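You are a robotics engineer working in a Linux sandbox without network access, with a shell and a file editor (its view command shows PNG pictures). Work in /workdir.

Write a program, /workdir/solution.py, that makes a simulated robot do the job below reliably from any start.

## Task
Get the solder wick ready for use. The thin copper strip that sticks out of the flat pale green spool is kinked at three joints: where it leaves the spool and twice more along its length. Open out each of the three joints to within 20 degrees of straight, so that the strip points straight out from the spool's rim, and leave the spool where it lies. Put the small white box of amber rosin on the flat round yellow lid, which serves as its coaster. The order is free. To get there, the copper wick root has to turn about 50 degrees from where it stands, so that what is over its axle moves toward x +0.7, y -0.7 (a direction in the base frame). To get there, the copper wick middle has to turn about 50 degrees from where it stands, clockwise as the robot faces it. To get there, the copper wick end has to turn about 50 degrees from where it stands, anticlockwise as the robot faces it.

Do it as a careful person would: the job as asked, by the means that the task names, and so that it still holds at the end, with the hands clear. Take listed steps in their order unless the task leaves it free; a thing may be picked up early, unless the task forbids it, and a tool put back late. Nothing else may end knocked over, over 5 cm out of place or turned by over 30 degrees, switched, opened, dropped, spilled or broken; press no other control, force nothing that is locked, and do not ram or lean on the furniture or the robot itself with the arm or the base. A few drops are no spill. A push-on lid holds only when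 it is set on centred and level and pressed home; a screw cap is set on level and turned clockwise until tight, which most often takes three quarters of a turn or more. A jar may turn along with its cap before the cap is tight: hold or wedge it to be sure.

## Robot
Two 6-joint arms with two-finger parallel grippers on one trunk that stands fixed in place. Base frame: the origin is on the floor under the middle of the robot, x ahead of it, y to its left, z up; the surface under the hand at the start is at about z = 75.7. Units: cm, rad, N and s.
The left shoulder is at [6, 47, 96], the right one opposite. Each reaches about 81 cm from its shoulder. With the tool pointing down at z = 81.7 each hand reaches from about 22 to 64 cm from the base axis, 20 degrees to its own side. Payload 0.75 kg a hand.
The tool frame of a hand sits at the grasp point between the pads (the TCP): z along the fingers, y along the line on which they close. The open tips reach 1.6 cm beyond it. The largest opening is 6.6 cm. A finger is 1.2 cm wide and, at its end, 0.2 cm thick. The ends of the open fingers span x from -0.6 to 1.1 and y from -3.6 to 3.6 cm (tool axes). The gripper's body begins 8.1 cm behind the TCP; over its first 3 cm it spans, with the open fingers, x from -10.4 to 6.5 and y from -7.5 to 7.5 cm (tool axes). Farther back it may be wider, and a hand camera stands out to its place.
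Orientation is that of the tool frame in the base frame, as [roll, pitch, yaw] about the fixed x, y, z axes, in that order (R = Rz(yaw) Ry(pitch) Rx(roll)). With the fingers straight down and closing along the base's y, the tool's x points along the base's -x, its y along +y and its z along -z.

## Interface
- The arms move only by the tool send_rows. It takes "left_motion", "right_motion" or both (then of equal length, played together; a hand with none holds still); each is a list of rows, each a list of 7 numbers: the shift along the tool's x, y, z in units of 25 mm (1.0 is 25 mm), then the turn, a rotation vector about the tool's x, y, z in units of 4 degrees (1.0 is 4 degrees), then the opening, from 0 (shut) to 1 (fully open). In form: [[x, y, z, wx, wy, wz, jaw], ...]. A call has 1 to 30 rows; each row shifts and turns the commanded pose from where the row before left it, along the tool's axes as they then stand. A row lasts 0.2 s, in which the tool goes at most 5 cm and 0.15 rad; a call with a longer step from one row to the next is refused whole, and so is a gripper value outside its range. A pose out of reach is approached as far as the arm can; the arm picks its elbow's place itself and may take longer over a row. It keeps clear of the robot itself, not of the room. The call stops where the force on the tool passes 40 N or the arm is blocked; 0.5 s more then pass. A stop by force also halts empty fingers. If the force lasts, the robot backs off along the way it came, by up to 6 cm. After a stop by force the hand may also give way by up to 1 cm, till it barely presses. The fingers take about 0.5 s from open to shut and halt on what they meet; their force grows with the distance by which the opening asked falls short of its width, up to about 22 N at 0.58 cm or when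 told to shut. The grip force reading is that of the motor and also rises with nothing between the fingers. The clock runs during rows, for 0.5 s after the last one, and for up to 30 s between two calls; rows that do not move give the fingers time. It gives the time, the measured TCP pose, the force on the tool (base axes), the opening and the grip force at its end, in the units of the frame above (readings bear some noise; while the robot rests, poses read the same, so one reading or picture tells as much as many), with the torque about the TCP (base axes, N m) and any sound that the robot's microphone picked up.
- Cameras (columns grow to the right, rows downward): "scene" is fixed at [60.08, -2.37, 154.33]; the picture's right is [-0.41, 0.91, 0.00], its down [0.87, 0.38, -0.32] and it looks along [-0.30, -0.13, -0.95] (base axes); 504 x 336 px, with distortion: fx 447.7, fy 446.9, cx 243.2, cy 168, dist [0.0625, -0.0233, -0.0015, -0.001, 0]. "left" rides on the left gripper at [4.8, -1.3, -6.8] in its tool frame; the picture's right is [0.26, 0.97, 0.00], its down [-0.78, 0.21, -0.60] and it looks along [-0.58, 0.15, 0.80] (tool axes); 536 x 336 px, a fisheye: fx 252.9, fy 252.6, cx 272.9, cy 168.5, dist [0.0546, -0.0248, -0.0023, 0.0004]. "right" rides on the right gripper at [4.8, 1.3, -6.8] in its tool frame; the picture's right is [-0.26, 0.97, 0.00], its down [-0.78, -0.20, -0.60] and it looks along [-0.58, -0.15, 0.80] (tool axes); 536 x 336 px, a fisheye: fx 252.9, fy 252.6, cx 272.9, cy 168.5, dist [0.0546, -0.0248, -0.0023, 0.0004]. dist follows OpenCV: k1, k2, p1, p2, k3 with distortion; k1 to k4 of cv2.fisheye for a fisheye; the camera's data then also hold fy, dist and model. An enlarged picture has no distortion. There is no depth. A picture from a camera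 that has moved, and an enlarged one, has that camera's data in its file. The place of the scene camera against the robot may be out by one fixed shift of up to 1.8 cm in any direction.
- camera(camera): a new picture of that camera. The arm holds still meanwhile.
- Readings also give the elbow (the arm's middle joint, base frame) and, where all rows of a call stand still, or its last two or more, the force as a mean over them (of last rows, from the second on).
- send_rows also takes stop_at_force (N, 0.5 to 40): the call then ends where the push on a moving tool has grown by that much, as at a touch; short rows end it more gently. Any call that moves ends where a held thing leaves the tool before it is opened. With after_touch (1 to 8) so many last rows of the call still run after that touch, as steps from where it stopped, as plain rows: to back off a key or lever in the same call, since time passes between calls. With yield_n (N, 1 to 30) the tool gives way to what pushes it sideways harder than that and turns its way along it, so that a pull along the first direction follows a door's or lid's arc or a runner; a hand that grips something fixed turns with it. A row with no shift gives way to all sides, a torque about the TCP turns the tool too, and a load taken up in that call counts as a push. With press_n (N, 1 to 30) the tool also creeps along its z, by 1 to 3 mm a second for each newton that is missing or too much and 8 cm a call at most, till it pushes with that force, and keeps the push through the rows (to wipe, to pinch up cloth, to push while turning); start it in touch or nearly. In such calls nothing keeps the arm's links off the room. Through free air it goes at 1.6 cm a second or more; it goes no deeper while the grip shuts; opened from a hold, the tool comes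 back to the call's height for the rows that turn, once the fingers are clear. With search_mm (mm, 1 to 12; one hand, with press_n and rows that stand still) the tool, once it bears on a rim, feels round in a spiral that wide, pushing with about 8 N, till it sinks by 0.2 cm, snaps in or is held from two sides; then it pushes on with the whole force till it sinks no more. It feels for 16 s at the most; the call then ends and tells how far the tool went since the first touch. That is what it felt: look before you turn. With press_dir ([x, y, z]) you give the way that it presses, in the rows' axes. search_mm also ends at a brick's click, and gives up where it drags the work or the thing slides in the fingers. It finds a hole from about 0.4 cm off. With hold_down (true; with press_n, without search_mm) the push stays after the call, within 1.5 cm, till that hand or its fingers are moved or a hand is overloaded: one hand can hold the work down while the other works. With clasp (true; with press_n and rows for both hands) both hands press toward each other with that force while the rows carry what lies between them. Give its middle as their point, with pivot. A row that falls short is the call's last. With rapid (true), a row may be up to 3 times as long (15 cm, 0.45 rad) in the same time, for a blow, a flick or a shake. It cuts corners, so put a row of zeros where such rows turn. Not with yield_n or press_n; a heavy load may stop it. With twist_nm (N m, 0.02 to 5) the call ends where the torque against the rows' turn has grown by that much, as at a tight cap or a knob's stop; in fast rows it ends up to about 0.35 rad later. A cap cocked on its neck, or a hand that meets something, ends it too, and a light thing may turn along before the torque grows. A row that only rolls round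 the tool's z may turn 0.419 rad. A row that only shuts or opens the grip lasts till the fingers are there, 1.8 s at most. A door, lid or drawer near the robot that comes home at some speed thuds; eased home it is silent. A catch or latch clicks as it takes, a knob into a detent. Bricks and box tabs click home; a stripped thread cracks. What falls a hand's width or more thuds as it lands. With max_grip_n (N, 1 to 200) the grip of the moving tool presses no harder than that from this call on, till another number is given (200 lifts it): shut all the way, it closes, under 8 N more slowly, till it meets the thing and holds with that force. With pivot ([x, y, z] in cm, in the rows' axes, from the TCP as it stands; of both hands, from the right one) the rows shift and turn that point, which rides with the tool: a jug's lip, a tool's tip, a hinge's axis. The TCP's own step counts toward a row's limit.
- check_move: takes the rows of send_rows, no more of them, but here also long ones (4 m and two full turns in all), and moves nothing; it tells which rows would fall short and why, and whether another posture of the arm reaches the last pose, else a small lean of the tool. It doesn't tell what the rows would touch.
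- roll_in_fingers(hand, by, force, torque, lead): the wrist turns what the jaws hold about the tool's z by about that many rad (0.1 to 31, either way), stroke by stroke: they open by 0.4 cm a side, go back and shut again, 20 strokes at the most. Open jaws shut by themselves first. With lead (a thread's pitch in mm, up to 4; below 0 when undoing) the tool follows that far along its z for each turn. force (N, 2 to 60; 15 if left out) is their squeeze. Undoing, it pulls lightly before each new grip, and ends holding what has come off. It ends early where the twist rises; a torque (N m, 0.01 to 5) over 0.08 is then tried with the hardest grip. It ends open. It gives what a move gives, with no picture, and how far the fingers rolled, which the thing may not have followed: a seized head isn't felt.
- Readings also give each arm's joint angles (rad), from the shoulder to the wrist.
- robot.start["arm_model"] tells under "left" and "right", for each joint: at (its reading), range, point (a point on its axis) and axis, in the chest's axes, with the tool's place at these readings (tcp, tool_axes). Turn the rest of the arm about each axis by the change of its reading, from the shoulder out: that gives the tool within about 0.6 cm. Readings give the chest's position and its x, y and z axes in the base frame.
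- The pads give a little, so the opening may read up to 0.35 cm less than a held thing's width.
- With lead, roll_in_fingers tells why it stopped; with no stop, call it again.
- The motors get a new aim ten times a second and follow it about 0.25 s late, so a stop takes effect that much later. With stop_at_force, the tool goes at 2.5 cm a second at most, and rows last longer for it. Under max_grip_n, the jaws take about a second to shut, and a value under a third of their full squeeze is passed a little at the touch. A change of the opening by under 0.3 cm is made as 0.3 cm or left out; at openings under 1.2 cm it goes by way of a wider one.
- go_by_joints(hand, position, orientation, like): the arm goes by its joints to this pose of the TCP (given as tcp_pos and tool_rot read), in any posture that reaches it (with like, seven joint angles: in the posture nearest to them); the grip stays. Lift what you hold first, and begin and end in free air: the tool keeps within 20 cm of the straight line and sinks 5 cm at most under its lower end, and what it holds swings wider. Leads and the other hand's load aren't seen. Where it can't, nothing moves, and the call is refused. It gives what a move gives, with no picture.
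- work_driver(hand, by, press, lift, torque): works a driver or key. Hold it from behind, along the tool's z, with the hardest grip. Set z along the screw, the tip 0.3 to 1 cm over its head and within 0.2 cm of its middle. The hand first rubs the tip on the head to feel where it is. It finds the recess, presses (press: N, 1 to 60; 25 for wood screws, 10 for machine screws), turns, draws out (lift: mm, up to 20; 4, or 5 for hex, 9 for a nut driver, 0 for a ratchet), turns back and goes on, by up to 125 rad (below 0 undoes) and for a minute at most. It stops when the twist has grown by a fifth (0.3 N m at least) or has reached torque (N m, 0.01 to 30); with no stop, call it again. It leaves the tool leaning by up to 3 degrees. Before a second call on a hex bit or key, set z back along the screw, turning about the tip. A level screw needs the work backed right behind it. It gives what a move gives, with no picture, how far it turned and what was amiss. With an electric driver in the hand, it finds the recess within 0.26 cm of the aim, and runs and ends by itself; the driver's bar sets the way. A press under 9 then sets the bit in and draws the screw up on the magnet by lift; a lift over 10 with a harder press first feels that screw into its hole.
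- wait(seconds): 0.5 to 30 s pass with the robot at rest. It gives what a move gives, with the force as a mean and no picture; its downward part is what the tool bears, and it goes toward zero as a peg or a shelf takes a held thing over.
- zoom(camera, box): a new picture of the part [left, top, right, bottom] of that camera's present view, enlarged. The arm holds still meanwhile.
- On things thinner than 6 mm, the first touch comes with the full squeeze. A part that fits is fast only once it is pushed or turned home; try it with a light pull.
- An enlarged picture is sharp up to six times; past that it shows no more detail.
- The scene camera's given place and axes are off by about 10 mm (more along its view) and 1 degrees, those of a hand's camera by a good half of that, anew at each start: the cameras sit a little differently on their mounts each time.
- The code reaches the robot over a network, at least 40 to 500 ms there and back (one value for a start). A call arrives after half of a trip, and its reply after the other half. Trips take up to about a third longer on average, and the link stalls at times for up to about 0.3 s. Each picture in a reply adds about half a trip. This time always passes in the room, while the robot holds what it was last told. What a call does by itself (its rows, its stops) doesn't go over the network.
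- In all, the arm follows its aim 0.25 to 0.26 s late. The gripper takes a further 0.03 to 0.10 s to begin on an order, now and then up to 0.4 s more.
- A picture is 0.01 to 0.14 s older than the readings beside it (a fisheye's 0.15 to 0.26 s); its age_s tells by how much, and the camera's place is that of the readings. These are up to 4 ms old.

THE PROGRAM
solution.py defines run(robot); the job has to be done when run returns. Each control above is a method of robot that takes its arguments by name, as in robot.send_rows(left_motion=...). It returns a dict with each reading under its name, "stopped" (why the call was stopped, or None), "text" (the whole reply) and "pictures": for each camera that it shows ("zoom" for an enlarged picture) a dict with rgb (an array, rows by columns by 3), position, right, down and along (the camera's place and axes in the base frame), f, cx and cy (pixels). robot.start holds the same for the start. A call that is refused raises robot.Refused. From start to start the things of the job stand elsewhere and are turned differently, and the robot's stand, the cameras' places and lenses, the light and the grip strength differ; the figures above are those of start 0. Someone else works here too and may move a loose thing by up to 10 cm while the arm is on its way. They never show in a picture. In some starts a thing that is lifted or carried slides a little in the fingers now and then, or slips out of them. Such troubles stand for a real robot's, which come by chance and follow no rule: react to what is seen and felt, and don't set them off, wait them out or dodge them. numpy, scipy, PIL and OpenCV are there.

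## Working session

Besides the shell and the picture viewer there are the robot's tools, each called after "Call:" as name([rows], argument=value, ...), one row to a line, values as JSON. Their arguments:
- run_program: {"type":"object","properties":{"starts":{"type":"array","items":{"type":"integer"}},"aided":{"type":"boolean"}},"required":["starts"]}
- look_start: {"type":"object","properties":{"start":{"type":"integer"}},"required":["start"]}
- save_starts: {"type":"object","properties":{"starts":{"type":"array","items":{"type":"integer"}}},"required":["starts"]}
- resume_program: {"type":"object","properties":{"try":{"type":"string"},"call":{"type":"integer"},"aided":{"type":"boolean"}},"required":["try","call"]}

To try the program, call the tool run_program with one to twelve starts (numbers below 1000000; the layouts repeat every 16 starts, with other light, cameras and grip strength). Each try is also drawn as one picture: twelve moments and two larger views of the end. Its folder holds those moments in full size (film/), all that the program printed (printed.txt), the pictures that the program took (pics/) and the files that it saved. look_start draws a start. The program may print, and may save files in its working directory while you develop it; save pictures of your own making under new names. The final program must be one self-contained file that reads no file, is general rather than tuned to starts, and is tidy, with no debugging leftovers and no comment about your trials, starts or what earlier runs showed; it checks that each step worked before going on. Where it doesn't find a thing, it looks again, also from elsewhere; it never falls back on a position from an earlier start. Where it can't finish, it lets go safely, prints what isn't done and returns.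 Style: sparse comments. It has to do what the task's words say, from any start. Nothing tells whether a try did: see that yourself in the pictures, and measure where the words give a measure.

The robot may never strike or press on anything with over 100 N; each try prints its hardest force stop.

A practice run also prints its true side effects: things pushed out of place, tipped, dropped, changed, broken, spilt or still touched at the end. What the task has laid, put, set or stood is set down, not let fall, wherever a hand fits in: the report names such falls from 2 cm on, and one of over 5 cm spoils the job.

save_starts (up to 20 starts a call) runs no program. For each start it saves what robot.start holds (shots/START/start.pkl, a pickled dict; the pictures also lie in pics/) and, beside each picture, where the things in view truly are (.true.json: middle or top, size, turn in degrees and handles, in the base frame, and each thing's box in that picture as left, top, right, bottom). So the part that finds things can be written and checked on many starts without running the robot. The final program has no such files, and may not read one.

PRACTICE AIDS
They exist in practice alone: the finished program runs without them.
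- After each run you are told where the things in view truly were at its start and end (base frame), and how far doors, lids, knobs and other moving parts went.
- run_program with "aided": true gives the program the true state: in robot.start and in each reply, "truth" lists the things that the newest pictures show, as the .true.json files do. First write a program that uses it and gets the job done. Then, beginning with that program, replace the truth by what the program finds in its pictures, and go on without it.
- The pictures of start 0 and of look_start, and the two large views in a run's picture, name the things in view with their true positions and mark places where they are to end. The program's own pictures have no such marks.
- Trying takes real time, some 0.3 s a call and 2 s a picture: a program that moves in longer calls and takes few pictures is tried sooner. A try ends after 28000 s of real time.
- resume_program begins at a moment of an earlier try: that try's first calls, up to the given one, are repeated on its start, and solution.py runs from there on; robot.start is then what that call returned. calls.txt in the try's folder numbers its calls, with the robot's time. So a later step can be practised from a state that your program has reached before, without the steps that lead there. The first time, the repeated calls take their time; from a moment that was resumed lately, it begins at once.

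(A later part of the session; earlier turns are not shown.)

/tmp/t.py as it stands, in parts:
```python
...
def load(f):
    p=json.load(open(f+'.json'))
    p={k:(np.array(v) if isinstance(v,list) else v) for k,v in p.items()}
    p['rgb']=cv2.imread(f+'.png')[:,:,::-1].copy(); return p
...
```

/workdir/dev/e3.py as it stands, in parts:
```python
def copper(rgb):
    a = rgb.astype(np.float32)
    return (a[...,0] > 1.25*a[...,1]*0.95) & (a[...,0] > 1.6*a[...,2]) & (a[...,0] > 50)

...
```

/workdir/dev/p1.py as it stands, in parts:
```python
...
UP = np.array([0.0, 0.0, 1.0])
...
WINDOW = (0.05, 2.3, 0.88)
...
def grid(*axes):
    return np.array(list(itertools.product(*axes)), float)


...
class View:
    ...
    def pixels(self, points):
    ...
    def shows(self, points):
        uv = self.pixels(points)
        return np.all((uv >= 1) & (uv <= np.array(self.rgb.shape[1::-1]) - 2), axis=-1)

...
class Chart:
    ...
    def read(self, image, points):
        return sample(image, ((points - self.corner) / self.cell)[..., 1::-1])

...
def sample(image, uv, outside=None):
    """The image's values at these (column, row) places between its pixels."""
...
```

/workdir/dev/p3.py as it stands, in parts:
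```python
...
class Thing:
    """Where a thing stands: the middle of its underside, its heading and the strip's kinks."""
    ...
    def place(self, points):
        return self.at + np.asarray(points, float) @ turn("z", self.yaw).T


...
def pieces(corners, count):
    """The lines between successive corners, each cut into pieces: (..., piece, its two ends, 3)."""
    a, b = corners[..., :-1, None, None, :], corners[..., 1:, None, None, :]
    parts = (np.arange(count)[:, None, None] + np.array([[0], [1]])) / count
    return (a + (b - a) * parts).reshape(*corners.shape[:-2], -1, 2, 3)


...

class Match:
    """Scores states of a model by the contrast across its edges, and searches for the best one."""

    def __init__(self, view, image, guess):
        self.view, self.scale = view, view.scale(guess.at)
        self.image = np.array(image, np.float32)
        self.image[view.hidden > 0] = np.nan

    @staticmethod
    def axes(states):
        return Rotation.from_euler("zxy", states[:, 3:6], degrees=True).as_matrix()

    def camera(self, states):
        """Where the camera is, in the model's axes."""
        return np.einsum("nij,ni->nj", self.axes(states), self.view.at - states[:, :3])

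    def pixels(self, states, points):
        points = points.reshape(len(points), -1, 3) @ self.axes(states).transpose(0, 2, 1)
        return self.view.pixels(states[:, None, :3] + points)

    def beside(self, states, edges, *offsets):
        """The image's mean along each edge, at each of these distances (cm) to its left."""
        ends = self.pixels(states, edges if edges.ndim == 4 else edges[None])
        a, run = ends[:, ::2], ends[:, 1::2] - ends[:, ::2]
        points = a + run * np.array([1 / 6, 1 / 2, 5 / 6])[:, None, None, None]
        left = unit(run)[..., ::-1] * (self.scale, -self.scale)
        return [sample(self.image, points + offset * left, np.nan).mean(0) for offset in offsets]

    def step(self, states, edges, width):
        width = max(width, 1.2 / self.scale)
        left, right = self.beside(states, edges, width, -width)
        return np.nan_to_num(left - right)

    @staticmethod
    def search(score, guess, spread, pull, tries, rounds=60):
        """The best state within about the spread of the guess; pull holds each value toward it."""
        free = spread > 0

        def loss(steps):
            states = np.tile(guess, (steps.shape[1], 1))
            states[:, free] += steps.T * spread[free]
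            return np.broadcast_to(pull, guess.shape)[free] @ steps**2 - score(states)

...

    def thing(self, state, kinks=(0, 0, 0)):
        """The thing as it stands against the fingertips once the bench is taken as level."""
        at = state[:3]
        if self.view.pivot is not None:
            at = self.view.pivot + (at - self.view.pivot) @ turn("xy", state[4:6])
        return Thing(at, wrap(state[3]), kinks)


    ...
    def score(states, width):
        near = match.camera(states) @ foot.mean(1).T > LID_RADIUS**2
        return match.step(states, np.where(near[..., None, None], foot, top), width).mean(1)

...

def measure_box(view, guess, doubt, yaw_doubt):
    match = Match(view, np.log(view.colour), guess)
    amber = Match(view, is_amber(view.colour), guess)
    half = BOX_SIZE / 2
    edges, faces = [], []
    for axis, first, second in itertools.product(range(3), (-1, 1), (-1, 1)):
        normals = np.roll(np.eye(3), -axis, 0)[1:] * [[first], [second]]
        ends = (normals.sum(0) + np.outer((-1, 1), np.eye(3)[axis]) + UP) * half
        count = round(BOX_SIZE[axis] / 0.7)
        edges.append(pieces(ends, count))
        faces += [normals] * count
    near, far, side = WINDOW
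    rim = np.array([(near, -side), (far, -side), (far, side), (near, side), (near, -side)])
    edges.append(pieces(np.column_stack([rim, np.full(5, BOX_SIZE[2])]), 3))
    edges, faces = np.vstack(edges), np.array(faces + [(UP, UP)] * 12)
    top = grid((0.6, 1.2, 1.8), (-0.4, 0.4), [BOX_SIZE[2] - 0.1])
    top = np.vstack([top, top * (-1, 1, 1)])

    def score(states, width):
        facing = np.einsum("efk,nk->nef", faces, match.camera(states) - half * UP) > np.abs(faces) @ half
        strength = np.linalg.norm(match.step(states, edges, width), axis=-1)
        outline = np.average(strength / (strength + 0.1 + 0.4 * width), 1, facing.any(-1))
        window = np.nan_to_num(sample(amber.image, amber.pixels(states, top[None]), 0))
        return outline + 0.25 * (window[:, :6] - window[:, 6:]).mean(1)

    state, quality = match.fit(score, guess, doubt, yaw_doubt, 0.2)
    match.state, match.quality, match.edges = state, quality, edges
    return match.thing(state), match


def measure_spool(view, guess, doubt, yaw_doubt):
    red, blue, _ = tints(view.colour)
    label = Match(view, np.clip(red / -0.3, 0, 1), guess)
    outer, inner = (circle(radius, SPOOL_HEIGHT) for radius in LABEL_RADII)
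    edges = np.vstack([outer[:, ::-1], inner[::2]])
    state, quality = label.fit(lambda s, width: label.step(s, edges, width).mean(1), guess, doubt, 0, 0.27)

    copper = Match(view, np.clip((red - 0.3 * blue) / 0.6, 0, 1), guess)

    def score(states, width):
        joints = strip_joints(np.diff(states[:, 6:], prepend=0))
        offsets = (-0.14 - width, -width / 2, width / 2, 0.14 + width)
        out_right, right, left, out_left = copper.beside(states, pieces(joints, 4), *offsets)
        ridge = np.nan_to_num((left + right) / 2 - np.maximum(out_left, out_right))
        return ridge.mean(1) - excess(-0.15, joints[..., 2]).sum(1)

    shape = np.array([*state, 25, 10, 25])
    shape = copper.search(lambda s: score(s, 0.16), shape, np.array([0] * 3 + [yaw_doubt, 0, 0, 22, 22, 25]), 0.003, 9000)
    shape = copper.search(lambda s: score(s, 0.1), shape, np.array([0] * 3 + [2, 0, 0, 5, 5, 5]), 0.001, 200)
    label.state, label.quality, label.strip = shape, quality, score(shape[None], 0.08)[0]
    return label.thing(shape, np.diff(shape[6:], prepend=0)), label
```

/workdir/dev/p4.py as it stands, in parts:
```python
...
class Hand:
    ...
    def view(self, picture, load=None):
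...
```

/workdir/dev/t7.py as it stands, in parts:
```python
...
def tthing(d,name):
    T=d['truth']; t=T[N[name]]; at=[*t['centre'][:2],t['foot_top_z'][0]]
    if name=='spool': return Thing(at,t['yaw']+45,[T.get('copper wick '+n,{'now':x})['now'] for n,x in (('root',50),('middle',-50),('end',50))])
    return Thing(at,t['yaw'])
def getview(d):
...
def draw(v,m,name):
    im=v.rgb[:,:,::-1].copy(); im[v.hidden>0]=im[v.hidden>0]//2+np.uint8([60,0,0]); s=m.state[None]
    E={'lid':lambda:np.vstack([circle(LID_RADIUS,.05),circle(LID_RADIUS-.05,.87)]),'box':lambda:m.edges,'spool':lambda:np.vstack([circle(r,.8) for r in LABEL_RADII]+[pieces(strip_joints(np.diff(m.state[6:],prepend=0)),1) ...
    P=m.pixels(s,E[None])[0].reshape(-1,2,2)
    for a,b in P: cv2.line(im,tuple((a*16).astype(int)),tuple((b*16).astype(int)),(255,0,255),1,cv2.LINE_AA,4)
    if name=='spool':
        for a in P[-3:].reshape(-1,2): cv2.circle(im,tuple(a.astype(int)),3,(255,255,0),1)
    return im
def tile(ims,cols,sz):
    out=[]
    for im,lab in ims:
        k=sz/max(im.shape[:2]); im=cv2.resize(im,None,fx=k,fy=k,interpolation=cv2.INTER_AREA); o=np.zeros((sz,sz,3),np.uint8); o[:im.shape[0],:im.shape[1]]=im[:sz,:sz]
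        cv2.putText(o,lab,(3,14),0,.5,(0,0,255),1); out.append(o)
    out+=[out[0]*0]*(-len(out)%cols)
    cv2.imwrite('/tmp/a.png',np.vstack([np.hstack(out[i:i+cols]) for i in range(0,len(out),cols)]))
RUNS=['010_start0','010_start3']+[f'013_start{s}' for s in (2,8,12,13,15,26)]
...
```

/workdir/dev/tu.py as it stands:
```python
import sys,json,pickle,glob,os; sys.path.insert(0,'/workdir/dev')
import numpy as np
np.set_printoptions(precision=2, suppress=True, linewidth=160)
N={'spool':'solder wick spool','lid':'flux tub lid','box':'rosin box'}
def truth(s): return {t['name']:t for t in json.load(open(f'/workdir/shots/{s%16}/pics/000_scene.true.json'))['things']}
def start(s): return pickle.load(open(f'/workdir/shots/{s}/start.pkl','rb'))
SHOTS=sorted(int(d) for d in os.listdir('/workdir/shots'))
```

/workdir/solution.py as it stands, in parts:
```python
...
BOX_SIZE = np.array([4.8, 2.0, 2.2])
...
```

View /tmp/a.png

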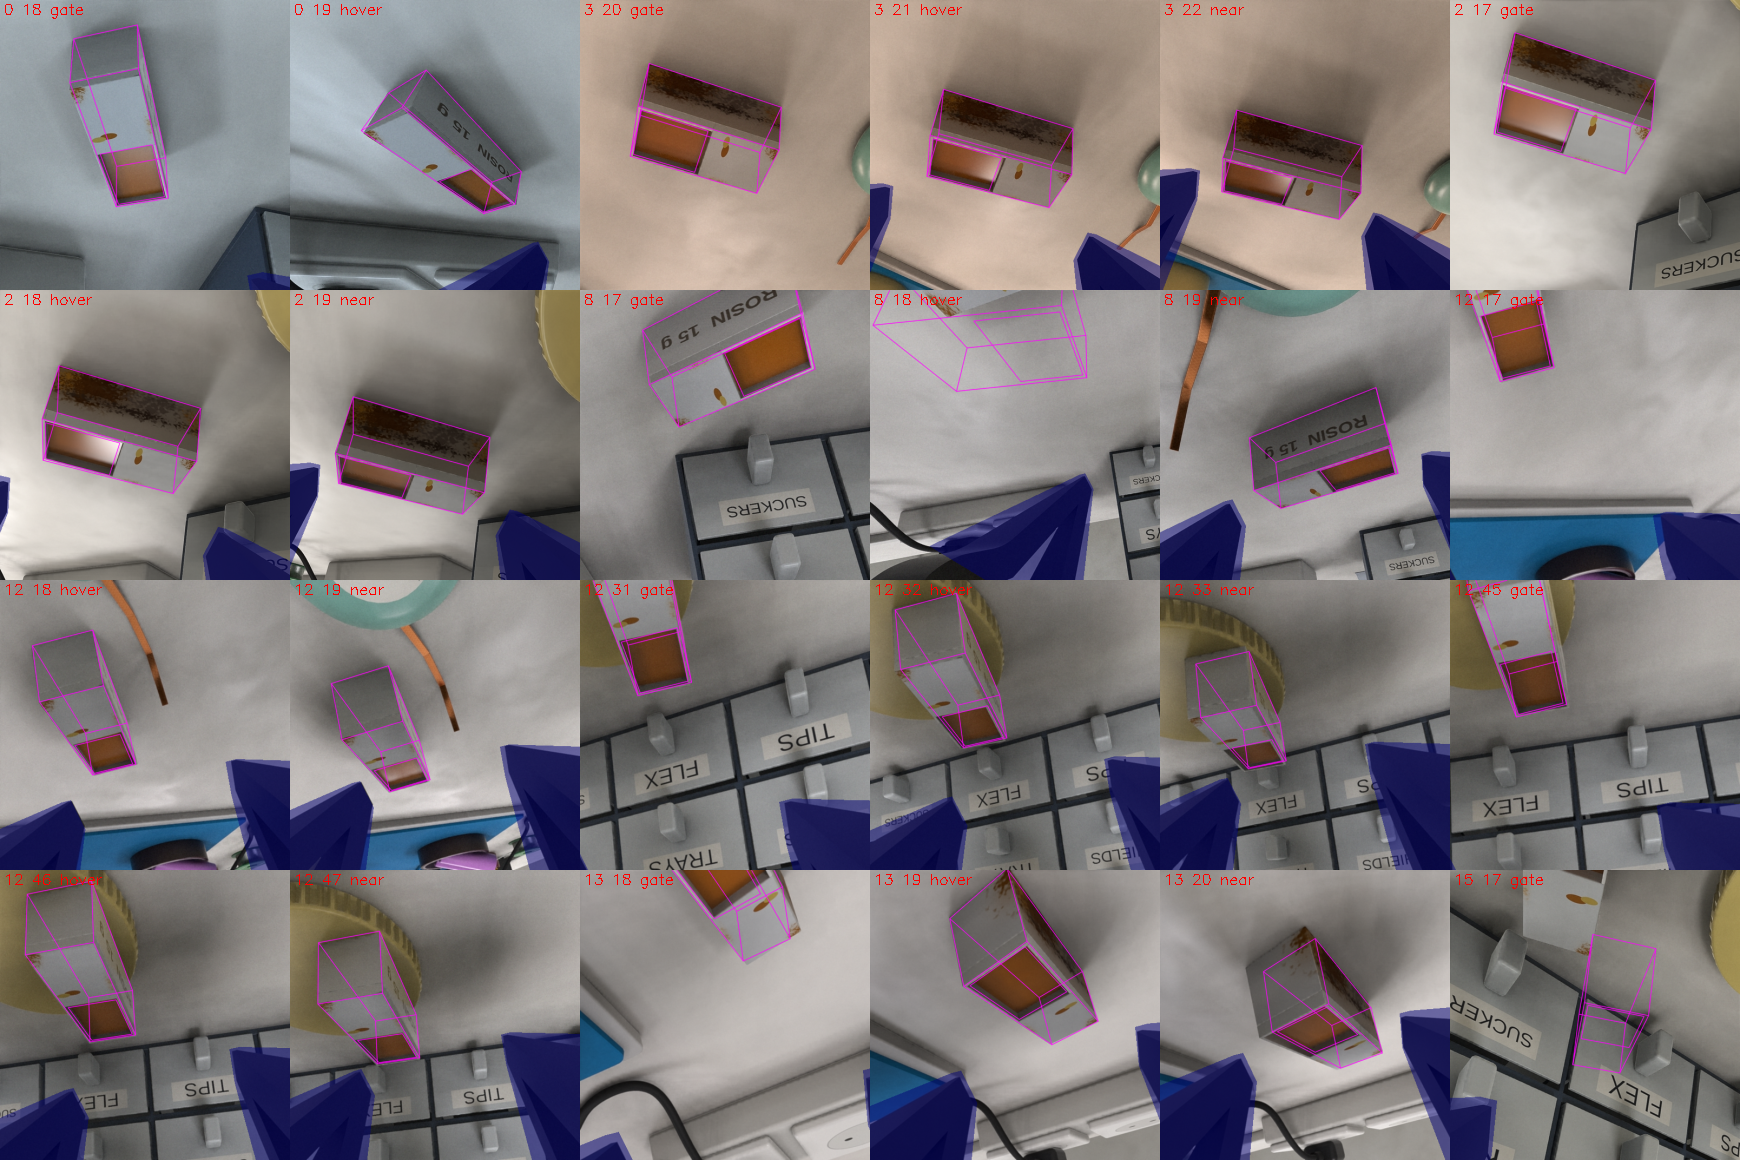

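```bash
cd /workdir/dev; cat > t8.py <<'EOF'
from t7 import *
import t7
L=pickle.load(open('/workdir/runs/013_start13/log.pkl','rb'))
L2=pickle.load(open('/workdir/runs/013_start12/log.pkl','rb'))
L3=pickle.load(open('/workdir/runs/013_start26/log.pkl','rb'))
ims=[]
for LL,i in ((L,20),(L2,33),(L2,32),(L3,35)):
    d=LL[i]; v=getview(d); g=tthing(d,'box')
    d0=LL[i-1]; g0,_=measure_box(getview(d0),tthing(d0,'box'),1.3,5)
    for gg,doubt in ((g,1.3),(g0,0.3)):
        th,m=measure_box(v,gg,doubt,5)
        print(i,doubt,th.at-g.at,m.state[4:6],'%.3f'%m.quality)
        ims.append((draw(v,m,'box'),f'{i} {doubt}'))
tile(ims,4,450)
EOF
python3 t8.py
```

```text
20 1.3 [1.72 0.18 0.14] [-1.   -4.61] 0.929
20 0.3 [0.67 0.29 0.71] [-4.4  -1.34] 1.014
33 1.3 [ 1.23 -2.4  -1.61] [1.19 5.18] 0.862
33 0.3 [ 0.64 -1.94 -1.14] [-0.21 10.75] 0.858
32 1.3 [ 0.54 -1.88 -1.29] [0.48 5.75] 0.901
32 0.3 [ 0.39 -2.14 -0.98] [4.07 6.06] 0.907
35 1.3 [-0.43 -0.91 -0.12] [-0.18  2.08] 0.662
35 0.3 [ 1.08 -1.25 -0.93] [-1.41  1.42] 0.598
```

View /tmp/a.png

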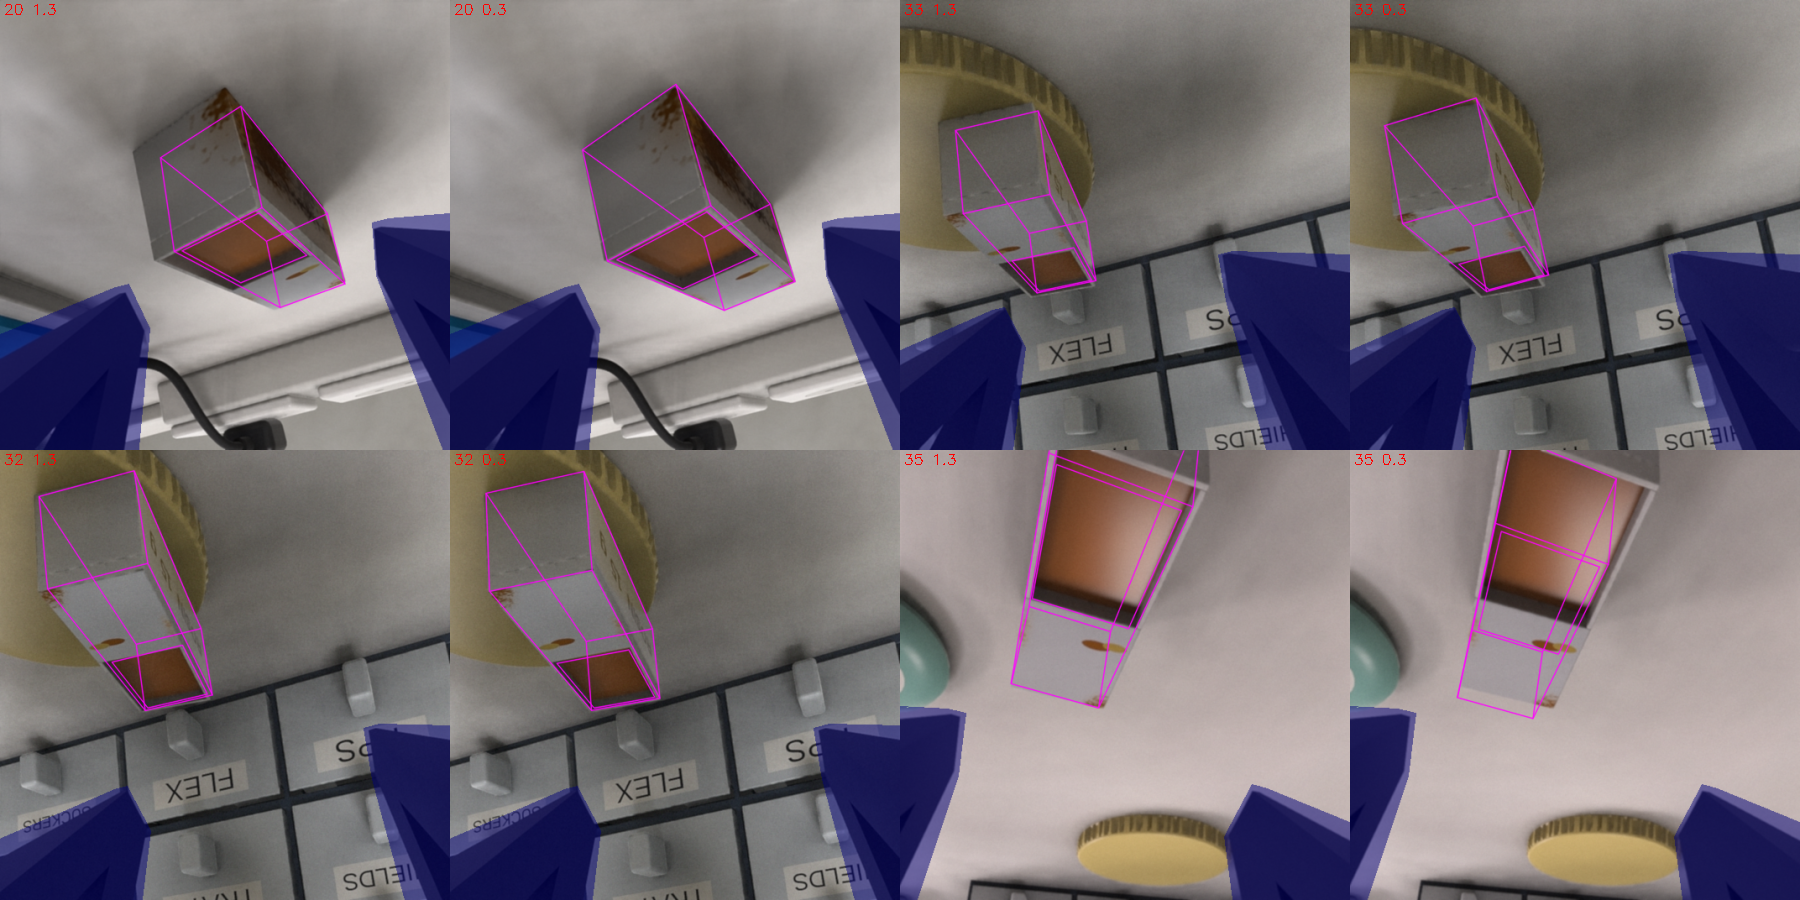

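```bash
cd /workdir/dev; cp p3.py p3_old.py; nproc; python3 - <<'EOF'
s=open('p3.py').read()
a=s.index("    @staticmethod\n    def search(")
b=s.index("    def thing(self, state")
s=s[:a]+'''    @staticmethod
    def search(score, guess, spread, widths, size=SIZE):
        """The best state within about the spread of the guess, by evolution from blunt to sharp."""
        random = np.random.default_rng(0)

        def loss(steps, width):
            return PULL * np.sum(steps**2, 1) - score(guess + steps * spread, width)

        steps = random.normal(size=(FIRST * size, len(guess))) * (spread > 0)
        steps = steps[np.argsort(loss(steps, widths[0]))[:size]]
        for width in np.geomspace(*widths, ROUNDS):
            leader = steps[random.integers(int(size * TOP), size=size)]
            a, b = steps[random.integers(size, size=(2, size))]
            trials = steps + random.uniform(0.1, FMAX, (size, 1)) * (leader - steps + a - b)
            old, new = loss(steps, width), loss(trials, width)
            steps = np.where((new < old)[:, None], trials, steps)[np.argsort(np.minimum(old, new))]
        return guess + steps[0] * spread

    def fit(self, score, guess, doubt, yaw_doubt, coarse):
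        """State and score of the best fit."""
        loose = self.view.pivot is not None
        state = np.array([*guess.at, guess.yaw, 0, 0], float)
        spread = np.array([doubt, doubt, 0.8 * loose, yaw_doubt, 4 * loose, 4 * loose])
        state = self.search(score, state, spread, (coarse, 0.035))
        return state, score(state[None], 0.06)[0]

'''+s[b:]
s=s.replace("class Match:","SIZE,FIRST,ROUNDS,TOP,FMAX,PULL=150,20,80,0.3,0.9,0.002\n\n\nclass Match:")
a=s.index("    shape = np.array([*state, 25")
b=s.index("    label.state, label.quality, label.strip")
s=s[:a]+'''    shape = np.array([*state, 25, 10, 25])
    shape = copper.search(score, shape, np.array([0] * 3 + [yaw_doubt, 0, 0, 30, 30, 30]), (0.16, 0.1))
'''+s[b:]
open('p3.py','w').write(s)
EOF
cat > t9.py <<'EOF'
import os; os.environ['OMP_NUM_THREADS']='1'; os.environ['OPENBLAS_NUM_THREADS']='1'
from t7 import *
import t7, multiprocessing as mp
cv2.setNumThreads(1)
D=[]
for r in RUNS:
    for i,d in enumerate(pickle.load(open(f'/workdir/runs/{r}/log.pkl','rb'))):
        if d['name']=='box' and d['kind'] in ('gate','hover','near'):
            v=getview(d); g=tthing(d,'box')
            if v.shows(g.place(grid((-.55,.55),(-.55,.55),(0,1))*BOX_SIZE)).all(): D.append((r[9:],i,v,g))
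def job(a):
    k,seed,par=a
    t7.SIZE,t7.FIRST,t7.ROUNDS,t7.TOP,t7.FMAX,t7.PULL=par
    t7.Match.search.__defaults__=(par[0],)
    r,i,v,g=D[k]; rng=np.random.default_rng(seed)
    gg=Thing(g.at+[*rng.normal(0,.6,2),0],g.yaw+rng.normal(0,3)); t=time.time()
    th,m=measure_box(v,gg,1.3,5)
    return th.at-g.at,m.quality,time.time()-t,m.state
if __name__=='__main__':
    print(len(D))
    pars=eval(sys.argv[1]); R={}
    with mp.Pool(os.cpu_count()) as p:
        for par in pars: R[par]=p.map(job,[(k,s,par) for k in range(len(D)) for s in range(3)])
    best=[max((R[par][3*k+s] for par in pars for s in range(3)),key=lambda x:x[1]) for k in range(len(D))]
    for par in pars:
        e=np.array([np.linalg.norm(R[par][j][0]-best[j//3][0]) for j in range(3*len(D))])
        print(par,'median %.2f >0.3: %d >0.6: %d max %.2f t %.2f'%(np.median(e),(e>.3).sum(),(e>.6).sum(),e.max(),np.mean([x[2] for x in R[par]])),[f'{D[j//3][0]}-{D[j//3][1]}' for j in np.flatnonzero(e>.3)])
    for k,b in enumerate(best): print(D[k][:2],b[0],'%.2f'%b[1],b[3][4:6])
    pickle.dump([(D[k][0],D[k][1],b[3]) for k,b in enumerate(best)],open('/tmp/boxbest.pkl','wb'))
EOF
python3 t9.py "[(150,20,80,.3,.9,.002),(80,20,80,.3,.9,.002),(80,20,150,.5,.9,.002),(250,10,150,.3,.9,.002)]"
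```

```text
2
14
(150, 20, 80, 0.3, 0.9, 0.002) median 0.03 >0.3: 6 >0.6: 5 max 4.22 t 0.50 ['0-19', '12-33', '12-33', '12-33', '26-36', '26-36']
(80, 20, 80, 0.3, 0.9, 0.002) median 0.05 >0.3: 6 >0.6: 3 max 4.19 t 0.28 ['0-19', '0-19', '3-20', '12-33', '26-36', '26-36']
(80, 20, 150, 0.5, 0.9, 0.002) median 0.09 >0.3: 8 >0.6: 3 max 4.21 t 0.48 ['0-18', '0-19', '3-20', '12-33', '12-33', '26-36', '26-36', '26-36']
(250, 10, 150, 0.3, 0.9, 0.002) median 0.07 >0.3: 7 >0.6: 4 max 4.21 t 1.41 ['0-18', '0-18', '0-18', '3-20', '12-33', '26-36', '26-36']
('0', 18) [ 0.15 -0.96  0.01] 0.81 [ 5.61 -0.42]
('0', 19) [ 0.04 -0.57  0.18] 0.99 [ 4.52 -0.34]
('3', 20) [ 0.02 -0.11  0.43] 1.10 [-2.6  -0.61]
('3', 21) [ 0.   -0.25  0.58] 0.97 [-1.89 -1.72]
('3', 22) [ 0.07 -0.31  0.53] 1.04 [-0.74 -2.05]
('2', 18) [ 0.04 -0.5   0.44] 0.94 [-1.98 -2.31]
('2', 19) [-0.01 -0.62  0.37] 0.90 [ 0.68 -2.1 ]
('8', 19) [0.68 0.14 0.39] 1.07 [-1.48 -1.11]
('12', 18) [-0.94 -1.53 -0.73] 1.00 [4.14 6.03]
('12', 19) [-0.83 -1.46 -0.65] 0.86 [3.79 7.4 ]
('12', 33) [ 3.07 -0.99  2.16] 0.91 [ 4.35 17.97]
('12', 47) [ 0.62 -2.1  -0.79] 0.95 [4.33 7.33]
('26', 20) [0.42 0.94 0.5 ] 0.93 [-3.42 -2.75]
('26', 36) [ 0.55 -1.04 -0.61] 0.81 [ 3.3  17.98]
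```

```bash
cd /workdir/dev; cat > t8.py <<'EOF'
from t9 import *
B=pickle.load(open('/tmp/boxbest.pkl','rb')); ims=[]
for (r,i,v,g),(_,_,s) in zip(D,B):
    if (r,i) in (('12',33),('26',36),('0',18),('3',20),('12',47),('26',20)):
        th,m=measure_box(v,g,1.3,5); m.state=s
        c=m.pixels(s[None],m.edges[None])[0]; lo=np.maximum(c.min(0)-40,0).astype(int); hi=(c.max(0)+40).astype(int)
        ims.append((draw(v,m,'box')[lo[1]:hi[1],lo[0]:hi[0]],f'{r} {i}')); print(v.rgb.shape)
tile(ims,3,600)
EOF
python3 t8.py
```

```text
(536, 536, 3)
(536, 536, 3)
(536, 536, 3)
(536, 536, 3)
(536, 536, 3)
(536, 536, 3)
```

View /tmp/a.png

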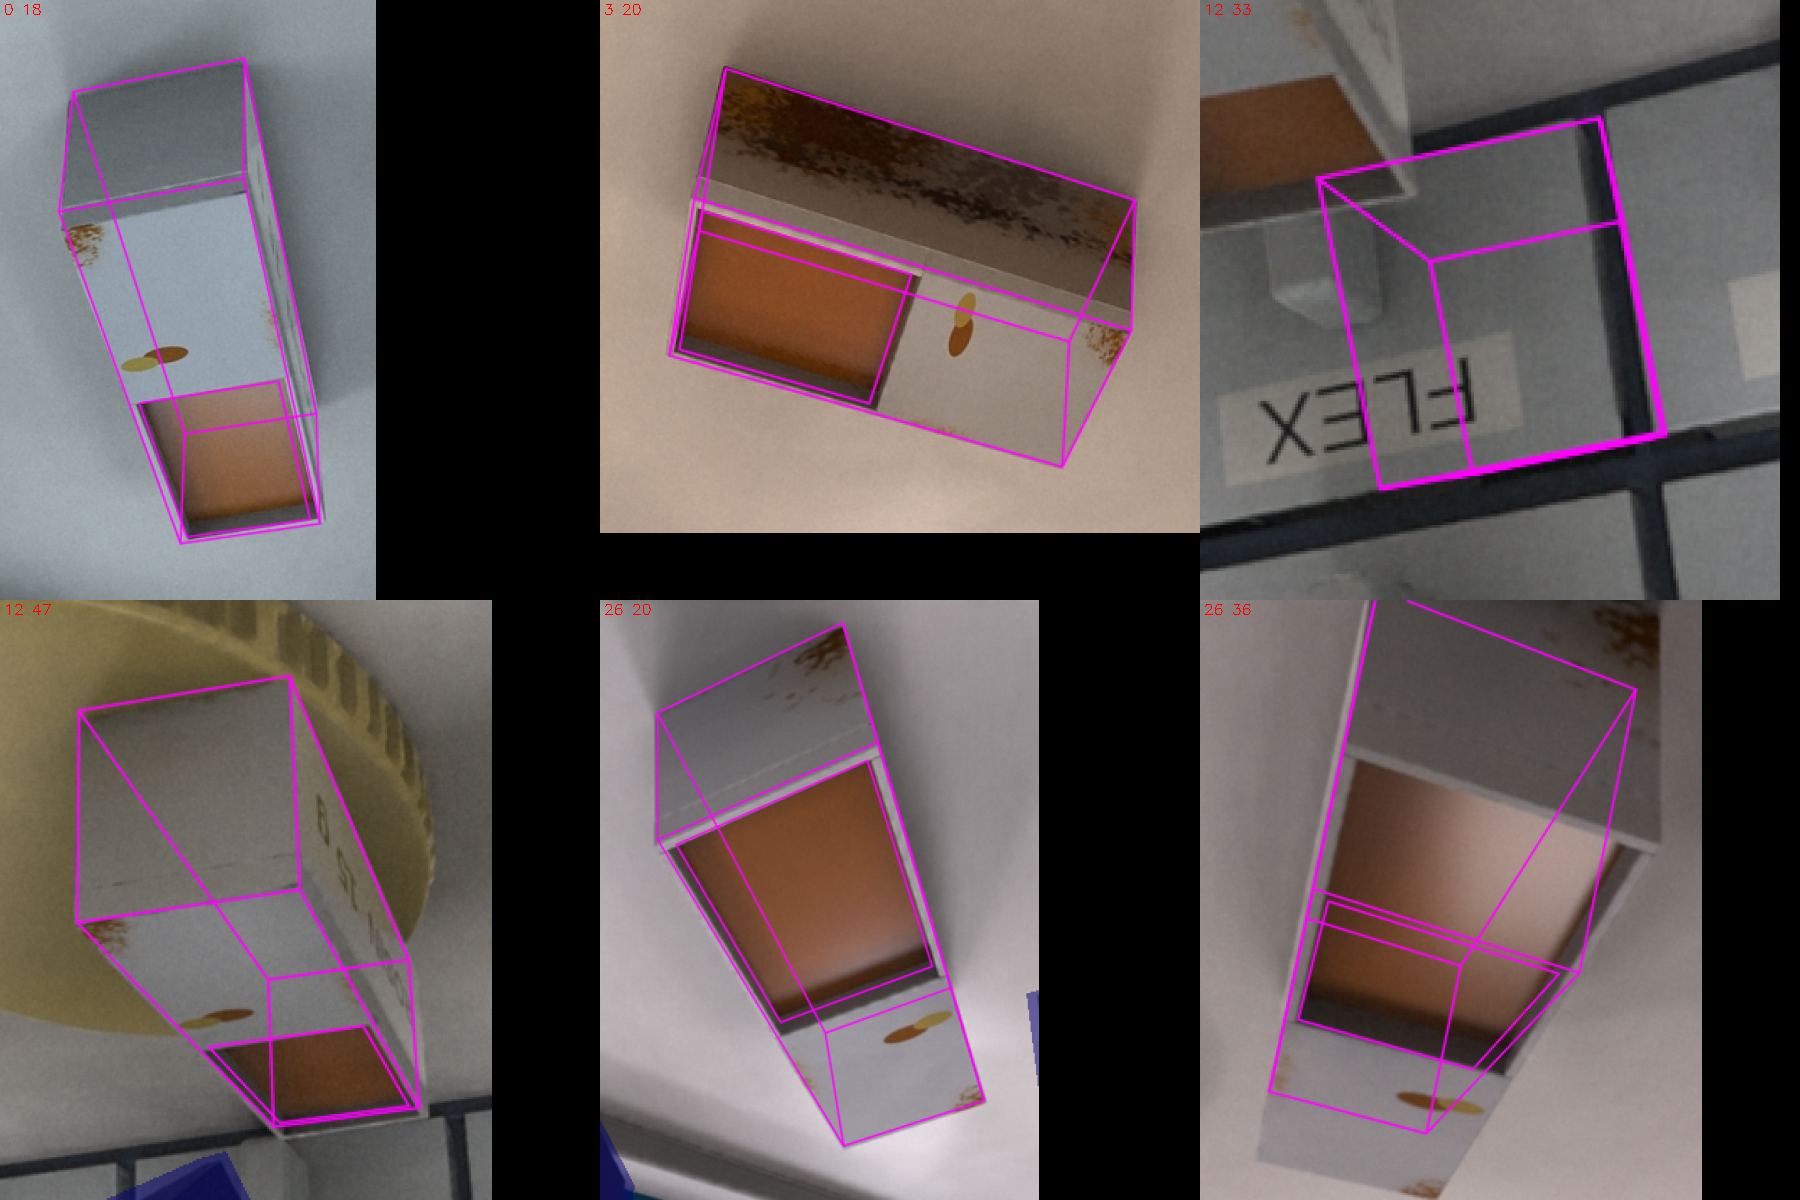

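```bash
cd /workdir/dev; cat > t8.py <<'EOF'
from t9 import *
B=pickle.load(open('/tmp/boxbest.pkl','rb')); ims=[]
for (r,i,v,g),(_,_,s) in zip(D,B):
    if (r,i) in (('8',19),('3',22),('0',19),('12',19),('2',18),('26',20)):
        th,m=measure_box(v,g,1.3,5); m.state=s
        c=m.pixels(s[None],m.edges[None])[0]; lo=np.maximum(c.min(0)-20,0).astype(int); hi=(c.max(0)+20).astype(int)
        im=v.rgb[lo[1]:hi[1],lo[0]:hi[0],::-1]; k=600/max(im.shape[:2])
        ims.append((cv2.convertScaleAbs(cv2.resize(im,None,fx=k,fy=k,interpolation=cv2.INTER_CUBIC),alpha=1.3),f'{r} {i}'))
tile(ims,3,600)
EOF
python3 t8.py
```

```text
(no output)
```

View /tmp/a.png

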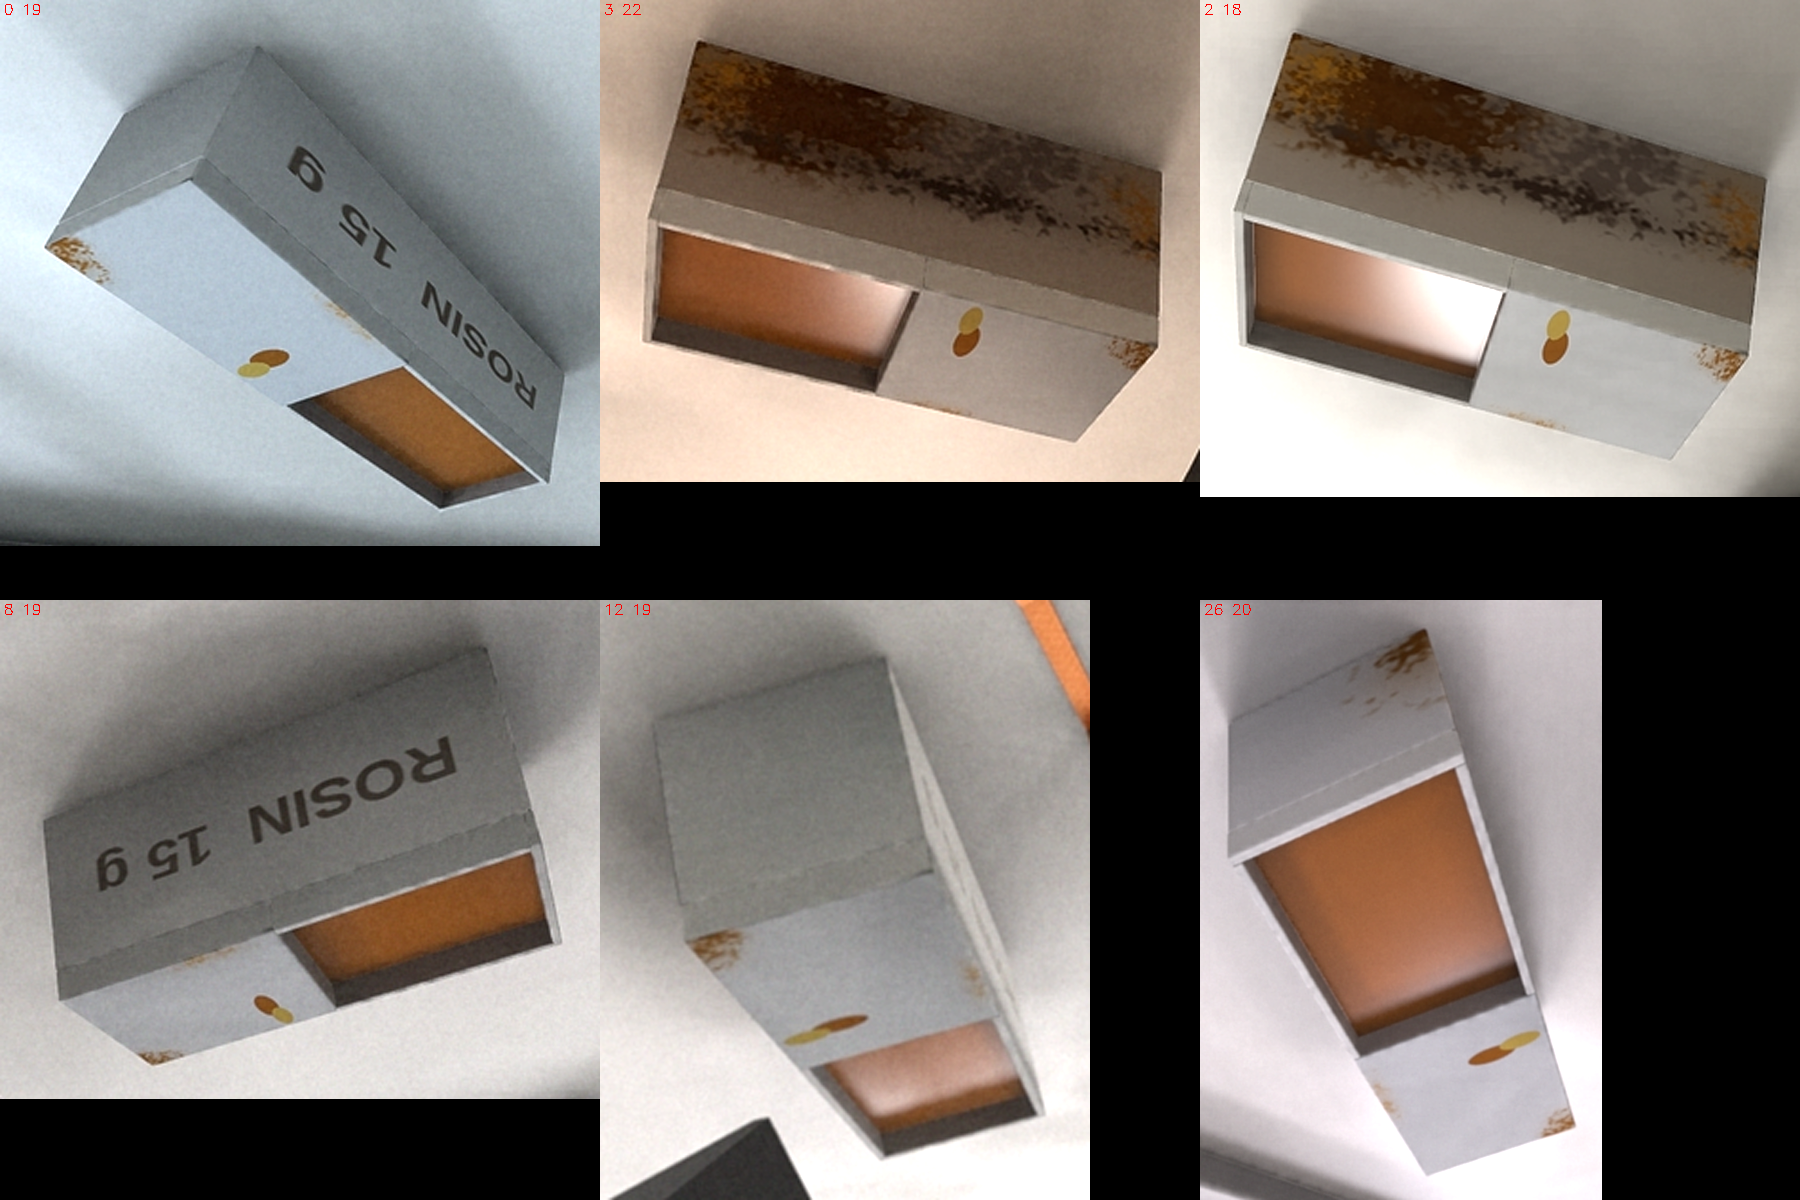

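```bash
cd /workdir/dev; python3 - <<'EOF'
s=open('p3.py').read()
a=s.index("def measure_box(")
b=s.index("def measure_spool(")
s=s[:a]+'''def measure_box(view, guess, doubt, yaw_doubt):
    match = Match(view, np.log(view.colour), guess)
    half = BOX_SIZE / 2
    edges, faces = [], []
    for axis, first, second in itertools.product(range(3), (-1, 1), (-1, 1)):
        normals = np.roll(np.eye(3), -axis, 0)[1:] * [[first], [second]]
        ends = (normals.sum(0) + np.outer((-1, 1), np.eye(3)[axis]) + UP) * half
        count = round(BOX_SIZE[axis] / 0.7)
        edges.append(pieces(ends, count))
        faces += [normals] * count
    edges, faces = np.vstack(edges), np.array(faces)
    near, far, side = WINDOW
    rim = np.array([(near, -side), (far, -side), (far, side), (near, side), (near, -side)])
    rim = pieces(np.column_stack([rim, np.full(5, BOX_SIZE[2])]), 3)
    window = grid((0.4, 1.15, 1.9), (-0.5, 0, 0.5), [BOX_SIZE[2]])
    cover = grid((-0.2, -1.1, -1.9), (-0.6, 0, 0.6), [BOX_SIZE[2]])

    def score(states, width):
        facing = np.einsum("efk,nk->nef", faces, match.camera(states) - half * UP) > np.abs(faces) @ half
        strength = np.linalg.norm(match.step(states, edges, width), axis=-1)
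        outline = np.average(strength / (strength + 0.1 + 0.4 * width), 1, facing.any(-1))
        darker = -match.step(states, rim, width)[..., 2]
        inside, outside = (sample(match.image, match.pixels(states, part[None]), np.nan) for part in (window, cover))
        amber = np.nan_to_num(np.clip(inside[..., 0] - inside[..., 2], 0, 1)).mean(1)
        white = np.nan_to_num(np.clip(1 - 2 * np.ptp(outside, axis=-1), 0, 1)).mean(1)
        return outline + WR * (darker / (np.abs(darker) + 0.25)).mean(1) + WA * amber + WW * white

    state, quality = match.fit(score, guess, doubt, yaw_doubt, COARSE)
    match.state, match.quality, match.edges = state, quality, np.vstack([edges, rim])
    return match.thing(state), match


'''+s[b:]
s=s.replace("SIZE,FIRST,ROUNDS,TOP,FMAX,PULL=150,20,80,0.3,0.9,0.002","SIZE,FIRST,ROUNDS,TOP,FMAX,PULL=150,20,80,0.3,0.9,0.004\nWR,WA,WW,COARSE=0.5,0.2,0.2,0.2")
s=s.replace("trials = steps + random.uniform(0.1, FMAX, (size, 1)) * (leader - steps + a - b)","trials = np.clip(steps + random.uniform(0.1, FMAX, (size, 1)) * (leader - steps + a - b), -3, 3)")
s=s.replace("0.8 * loose, yaw_doubt, 4 * loose, 4 * loose","0.7 * loose, yaw_doubt, 3.5 * loose, 3.5 * loose")
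open('p3.py','w').write(s)
s=open('t9.py').read()
s=s.replace("t7.SIZE,t7.FIRST,t7.ROUNDS,t7.TOP,t7.FMAX,t7.PULL=par\n    t7.Match.search.__defaults__=(par[0],)","exec(par,t7.__dict__); t7.Match.search.__defaults__=(t7.SIZE,)")
s=s.replace("pars=eval(sys.argv[1])","pars=sys.argv[1:]")
s=s.replace("grid((-.55,.55),(-.55,.55),(0,1))*BOX_SIZE)).all()","grid((-.5,.5),(-.5,.5),(1,))*BOX_SIZE)).all()")
open('t9.py','w').write(s)
EOF
sed -i 's/^WINDOW = .*/WINDOW = (-0.03, 2.3, 0.9)/' p1.py
python3 t9.py "SIZE,ROUNDS,TOP=150,80,.3" "SIZE,ROUNDS,TOP=100,140,.3" "SIZE,ROUNDS,TOP=250,140,.3"
```

```text
24
SIZE,ROUNDS,TOP=150,80,.3 median 0.03 >0.3: 2 >0.6: 1 max 0.90 t 0.58 ['2-18', '12-45']
SIZE,ROUNDS,TOP=100,140,.3 median 0.05 >0.3: 2 >0.6: 1 max 1.00 t 0.66 ['0-18', '12-45']
SIZE,ROUNDS,TOP=250,140,.3 median 0.03 >0.3: 1 >0.6: 1 max 0.73 t 1.51 ['0-18']
('0', 18) [ 0.49 -0.62  0.15] 1.46 [3.56 1.97]
('0', 19) [ 0.19 -0.44  0.05] 1.55 [2.94 1.83]
('3', 20) [ 0.22 -0.45  0.51] 1.62 [-0.41  0.67]
('3', 21) [ 0.15 -0.16  0.57] 1.55 [-2.54  0.74]
('3', 22) [ 0.19 -0.27  0.51] 1.52 [-0.45  1.28]
('2', 17) [ 0.25 -0.24  0.52] 1.47 [-2.38 -0.19]
('2', 18) [-0.11 -0.88  0.4 ] 1.34 [ 3.78 -5.55]
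('2', 19) [ 0.05 -0.56  0.38] 1.52 [-1.1 -0.9]
('8', 19) [0.7  0.14 0.37] 1.53 [-1.38 -0.65]
('12', 18) [-0.78 -1.45 -0.67] 1.48 [4.34 7.81]
('12', 19) [-0.84 -1.43 -0.61] 1.35 [3.57 7.47]
('12', 32) [ 0.37 -2.18 -0.92] 1.45 [4.59 6.26]
('12', 33) [ 0.4  -2.26 -0.93] 1.40 [4.52 5.81]
('12', 45) [ 0.77 -1.4  -1.02] 1.30 [-1.59  5.98]
('12', 46) [ 0.55 -2.03 -0.72] 1.49 [4.71 5.97]
('12', 47) [ 0.54 -2.06 -0.67] 1.42 [4.7  6.11]
('13', 19) [0.82 0.18 0.58] 1.58 [-3.27 -1.53]
('13', 20) [0.67 0.27 0.69] 1.54 [-4.04 -1.01]
('15', 18) [ 0.43 -0.53  0.49] 1.40 [ 2.28 -3.67]
('15', 19) [ 0.21 -0.57  0.62] 1.42 [-0.44 -1.28]
('26', 19) [0.52 0.9  0.4 ] 1.33 [-5.6  -3.46]
('26', 20) [0.41 0.96 0.58] 1.51 [-2.99 -2.13]
('26', 35) [-0.92 -0.63  0.23] 1.08 [-3.47  2.01]
('26', 36) [-0.78 -0.67 -0.  ] 1.25 [-1.78 -0.65]
```

```bash
cd /workdir/dev; python3 - <<'EOF'
s=open('p3.py').read()
s=s.replace("        darker = -match.step(states, rim, width)[..., 2]\n","        darker = -match.step(states, rim, width)[..., 2]\n        darker = np.maximum(darker, -GL * darker)\n")
s=s.replace("WR,WA,WW,COARSE=0.5,0.2,0.2,0.2","WR,WA,WW,COARSE,GL=0.5,0.2,0.2,0.2,0.4")
open('p3.py','w').write(s)
EOF
python3 t9.py "SIZE,ROUNDS,TOP=150,100,.3" "SIZE,ROUNDS,TOP=150,100,.15" "SIZE,ROUNDS,TOP=250,140,.3"
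```

```text
24
SIZE,ROUNDS,TOP=150,100,.3 median 0.03 >0.3: 1 >0.6: 1 max 0.95 t 0.72 ['12-45']
SIZE,ROUNDS,TOP=150,100,.15 median 0.03 >0.3: 5 >0.6: 4 max 1.04 t 0.73 ['0-18', '12-45', '12-45', '12-45', '26-35']
SIZE,ROUNDS,TOP=250,140,.3 median 0.02 >0.3: 3 >0.6: 3 max 0.95 t 1.64 ['0-18', '12-45', '12-45']
('0', 18) [ 0.5  -0.62  0.14] 1.46 [3.59 1.96]
('0', 19) [ 0.19 -0.44  0.05] 1.55 [2.98 1.87]
('3', 20) [ 0.22 -0.45  0.5 ] 1.62 [-0.42  0.66]
('3', 21) [ 0.14 -0.4   0.42] 1.54 [-0.36 -0.88]
('3', 22) [ 0.14 -0.33  0.48] 1.53 [-0.58 -1.06]
('2', 17) [ 0.17 -0.36  0.47] 1.48 [-1.72 -1.03]
('2', 18) [ 0.02 -0.61  0.37] 1.45 [-0.32 -2.38]
('2', 19) [ 0.02 -0.56  0.38] 1.52 [-1.08 -1.65]
('8', 19) [0.68 0.13 0.38] 1.52 [-1.25 -1.28]
('12', 18) [-0.92 -1.52 -0.67] 1.47 [4.5  6.44]
('12', 19) [-0.84 -1.44 -0.62] 1.35 [3.5  7.45]
('12', 32) [ 0.37 -2.18 -0.92] 1.45 [4.53 6.34]
('12', 33) [ 0.41 -2.26 -0.93] 1.40 [4.5 5.8]
('12', 45) [ 0.52 -2.26 -0.85] 1.30 [4.73 5.14]
('12', 46) [ 0.56 -2.03 -0.72] 1.50 [4.67 6.05]
('12', 47) [ 0.54 -2.07 -0.67] 1.42 [4.81 6.11]
('13', 19) [0.81 0.18 0.58] 1.57 [-3.12 -1.46]
('13', 20) [0.68 0.27 0.69] 1.54 [-3.8  -1.02]
('15', 18) [ 0.48 -0.52  0.46] 1.41 [ 2.62 -3.13]
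('15', 19) [ 0.21 -0.58  0.63] 1.41 [ 0.05 -1.23]
('26', 19) [0.44 0.97 0.61] 1.42 [-5.24 -3.41]
('26', 20) [0.4  0.97 0.6 ] 1.51 [-3.42 -2.5 ]
('26', 35) [-0.67 -0.7   0.03] 1.05 [-2.55  1.54]
('26', 36) [-0.79 -0.67  0.02] 1.25 [-1.96 -0.89]
```

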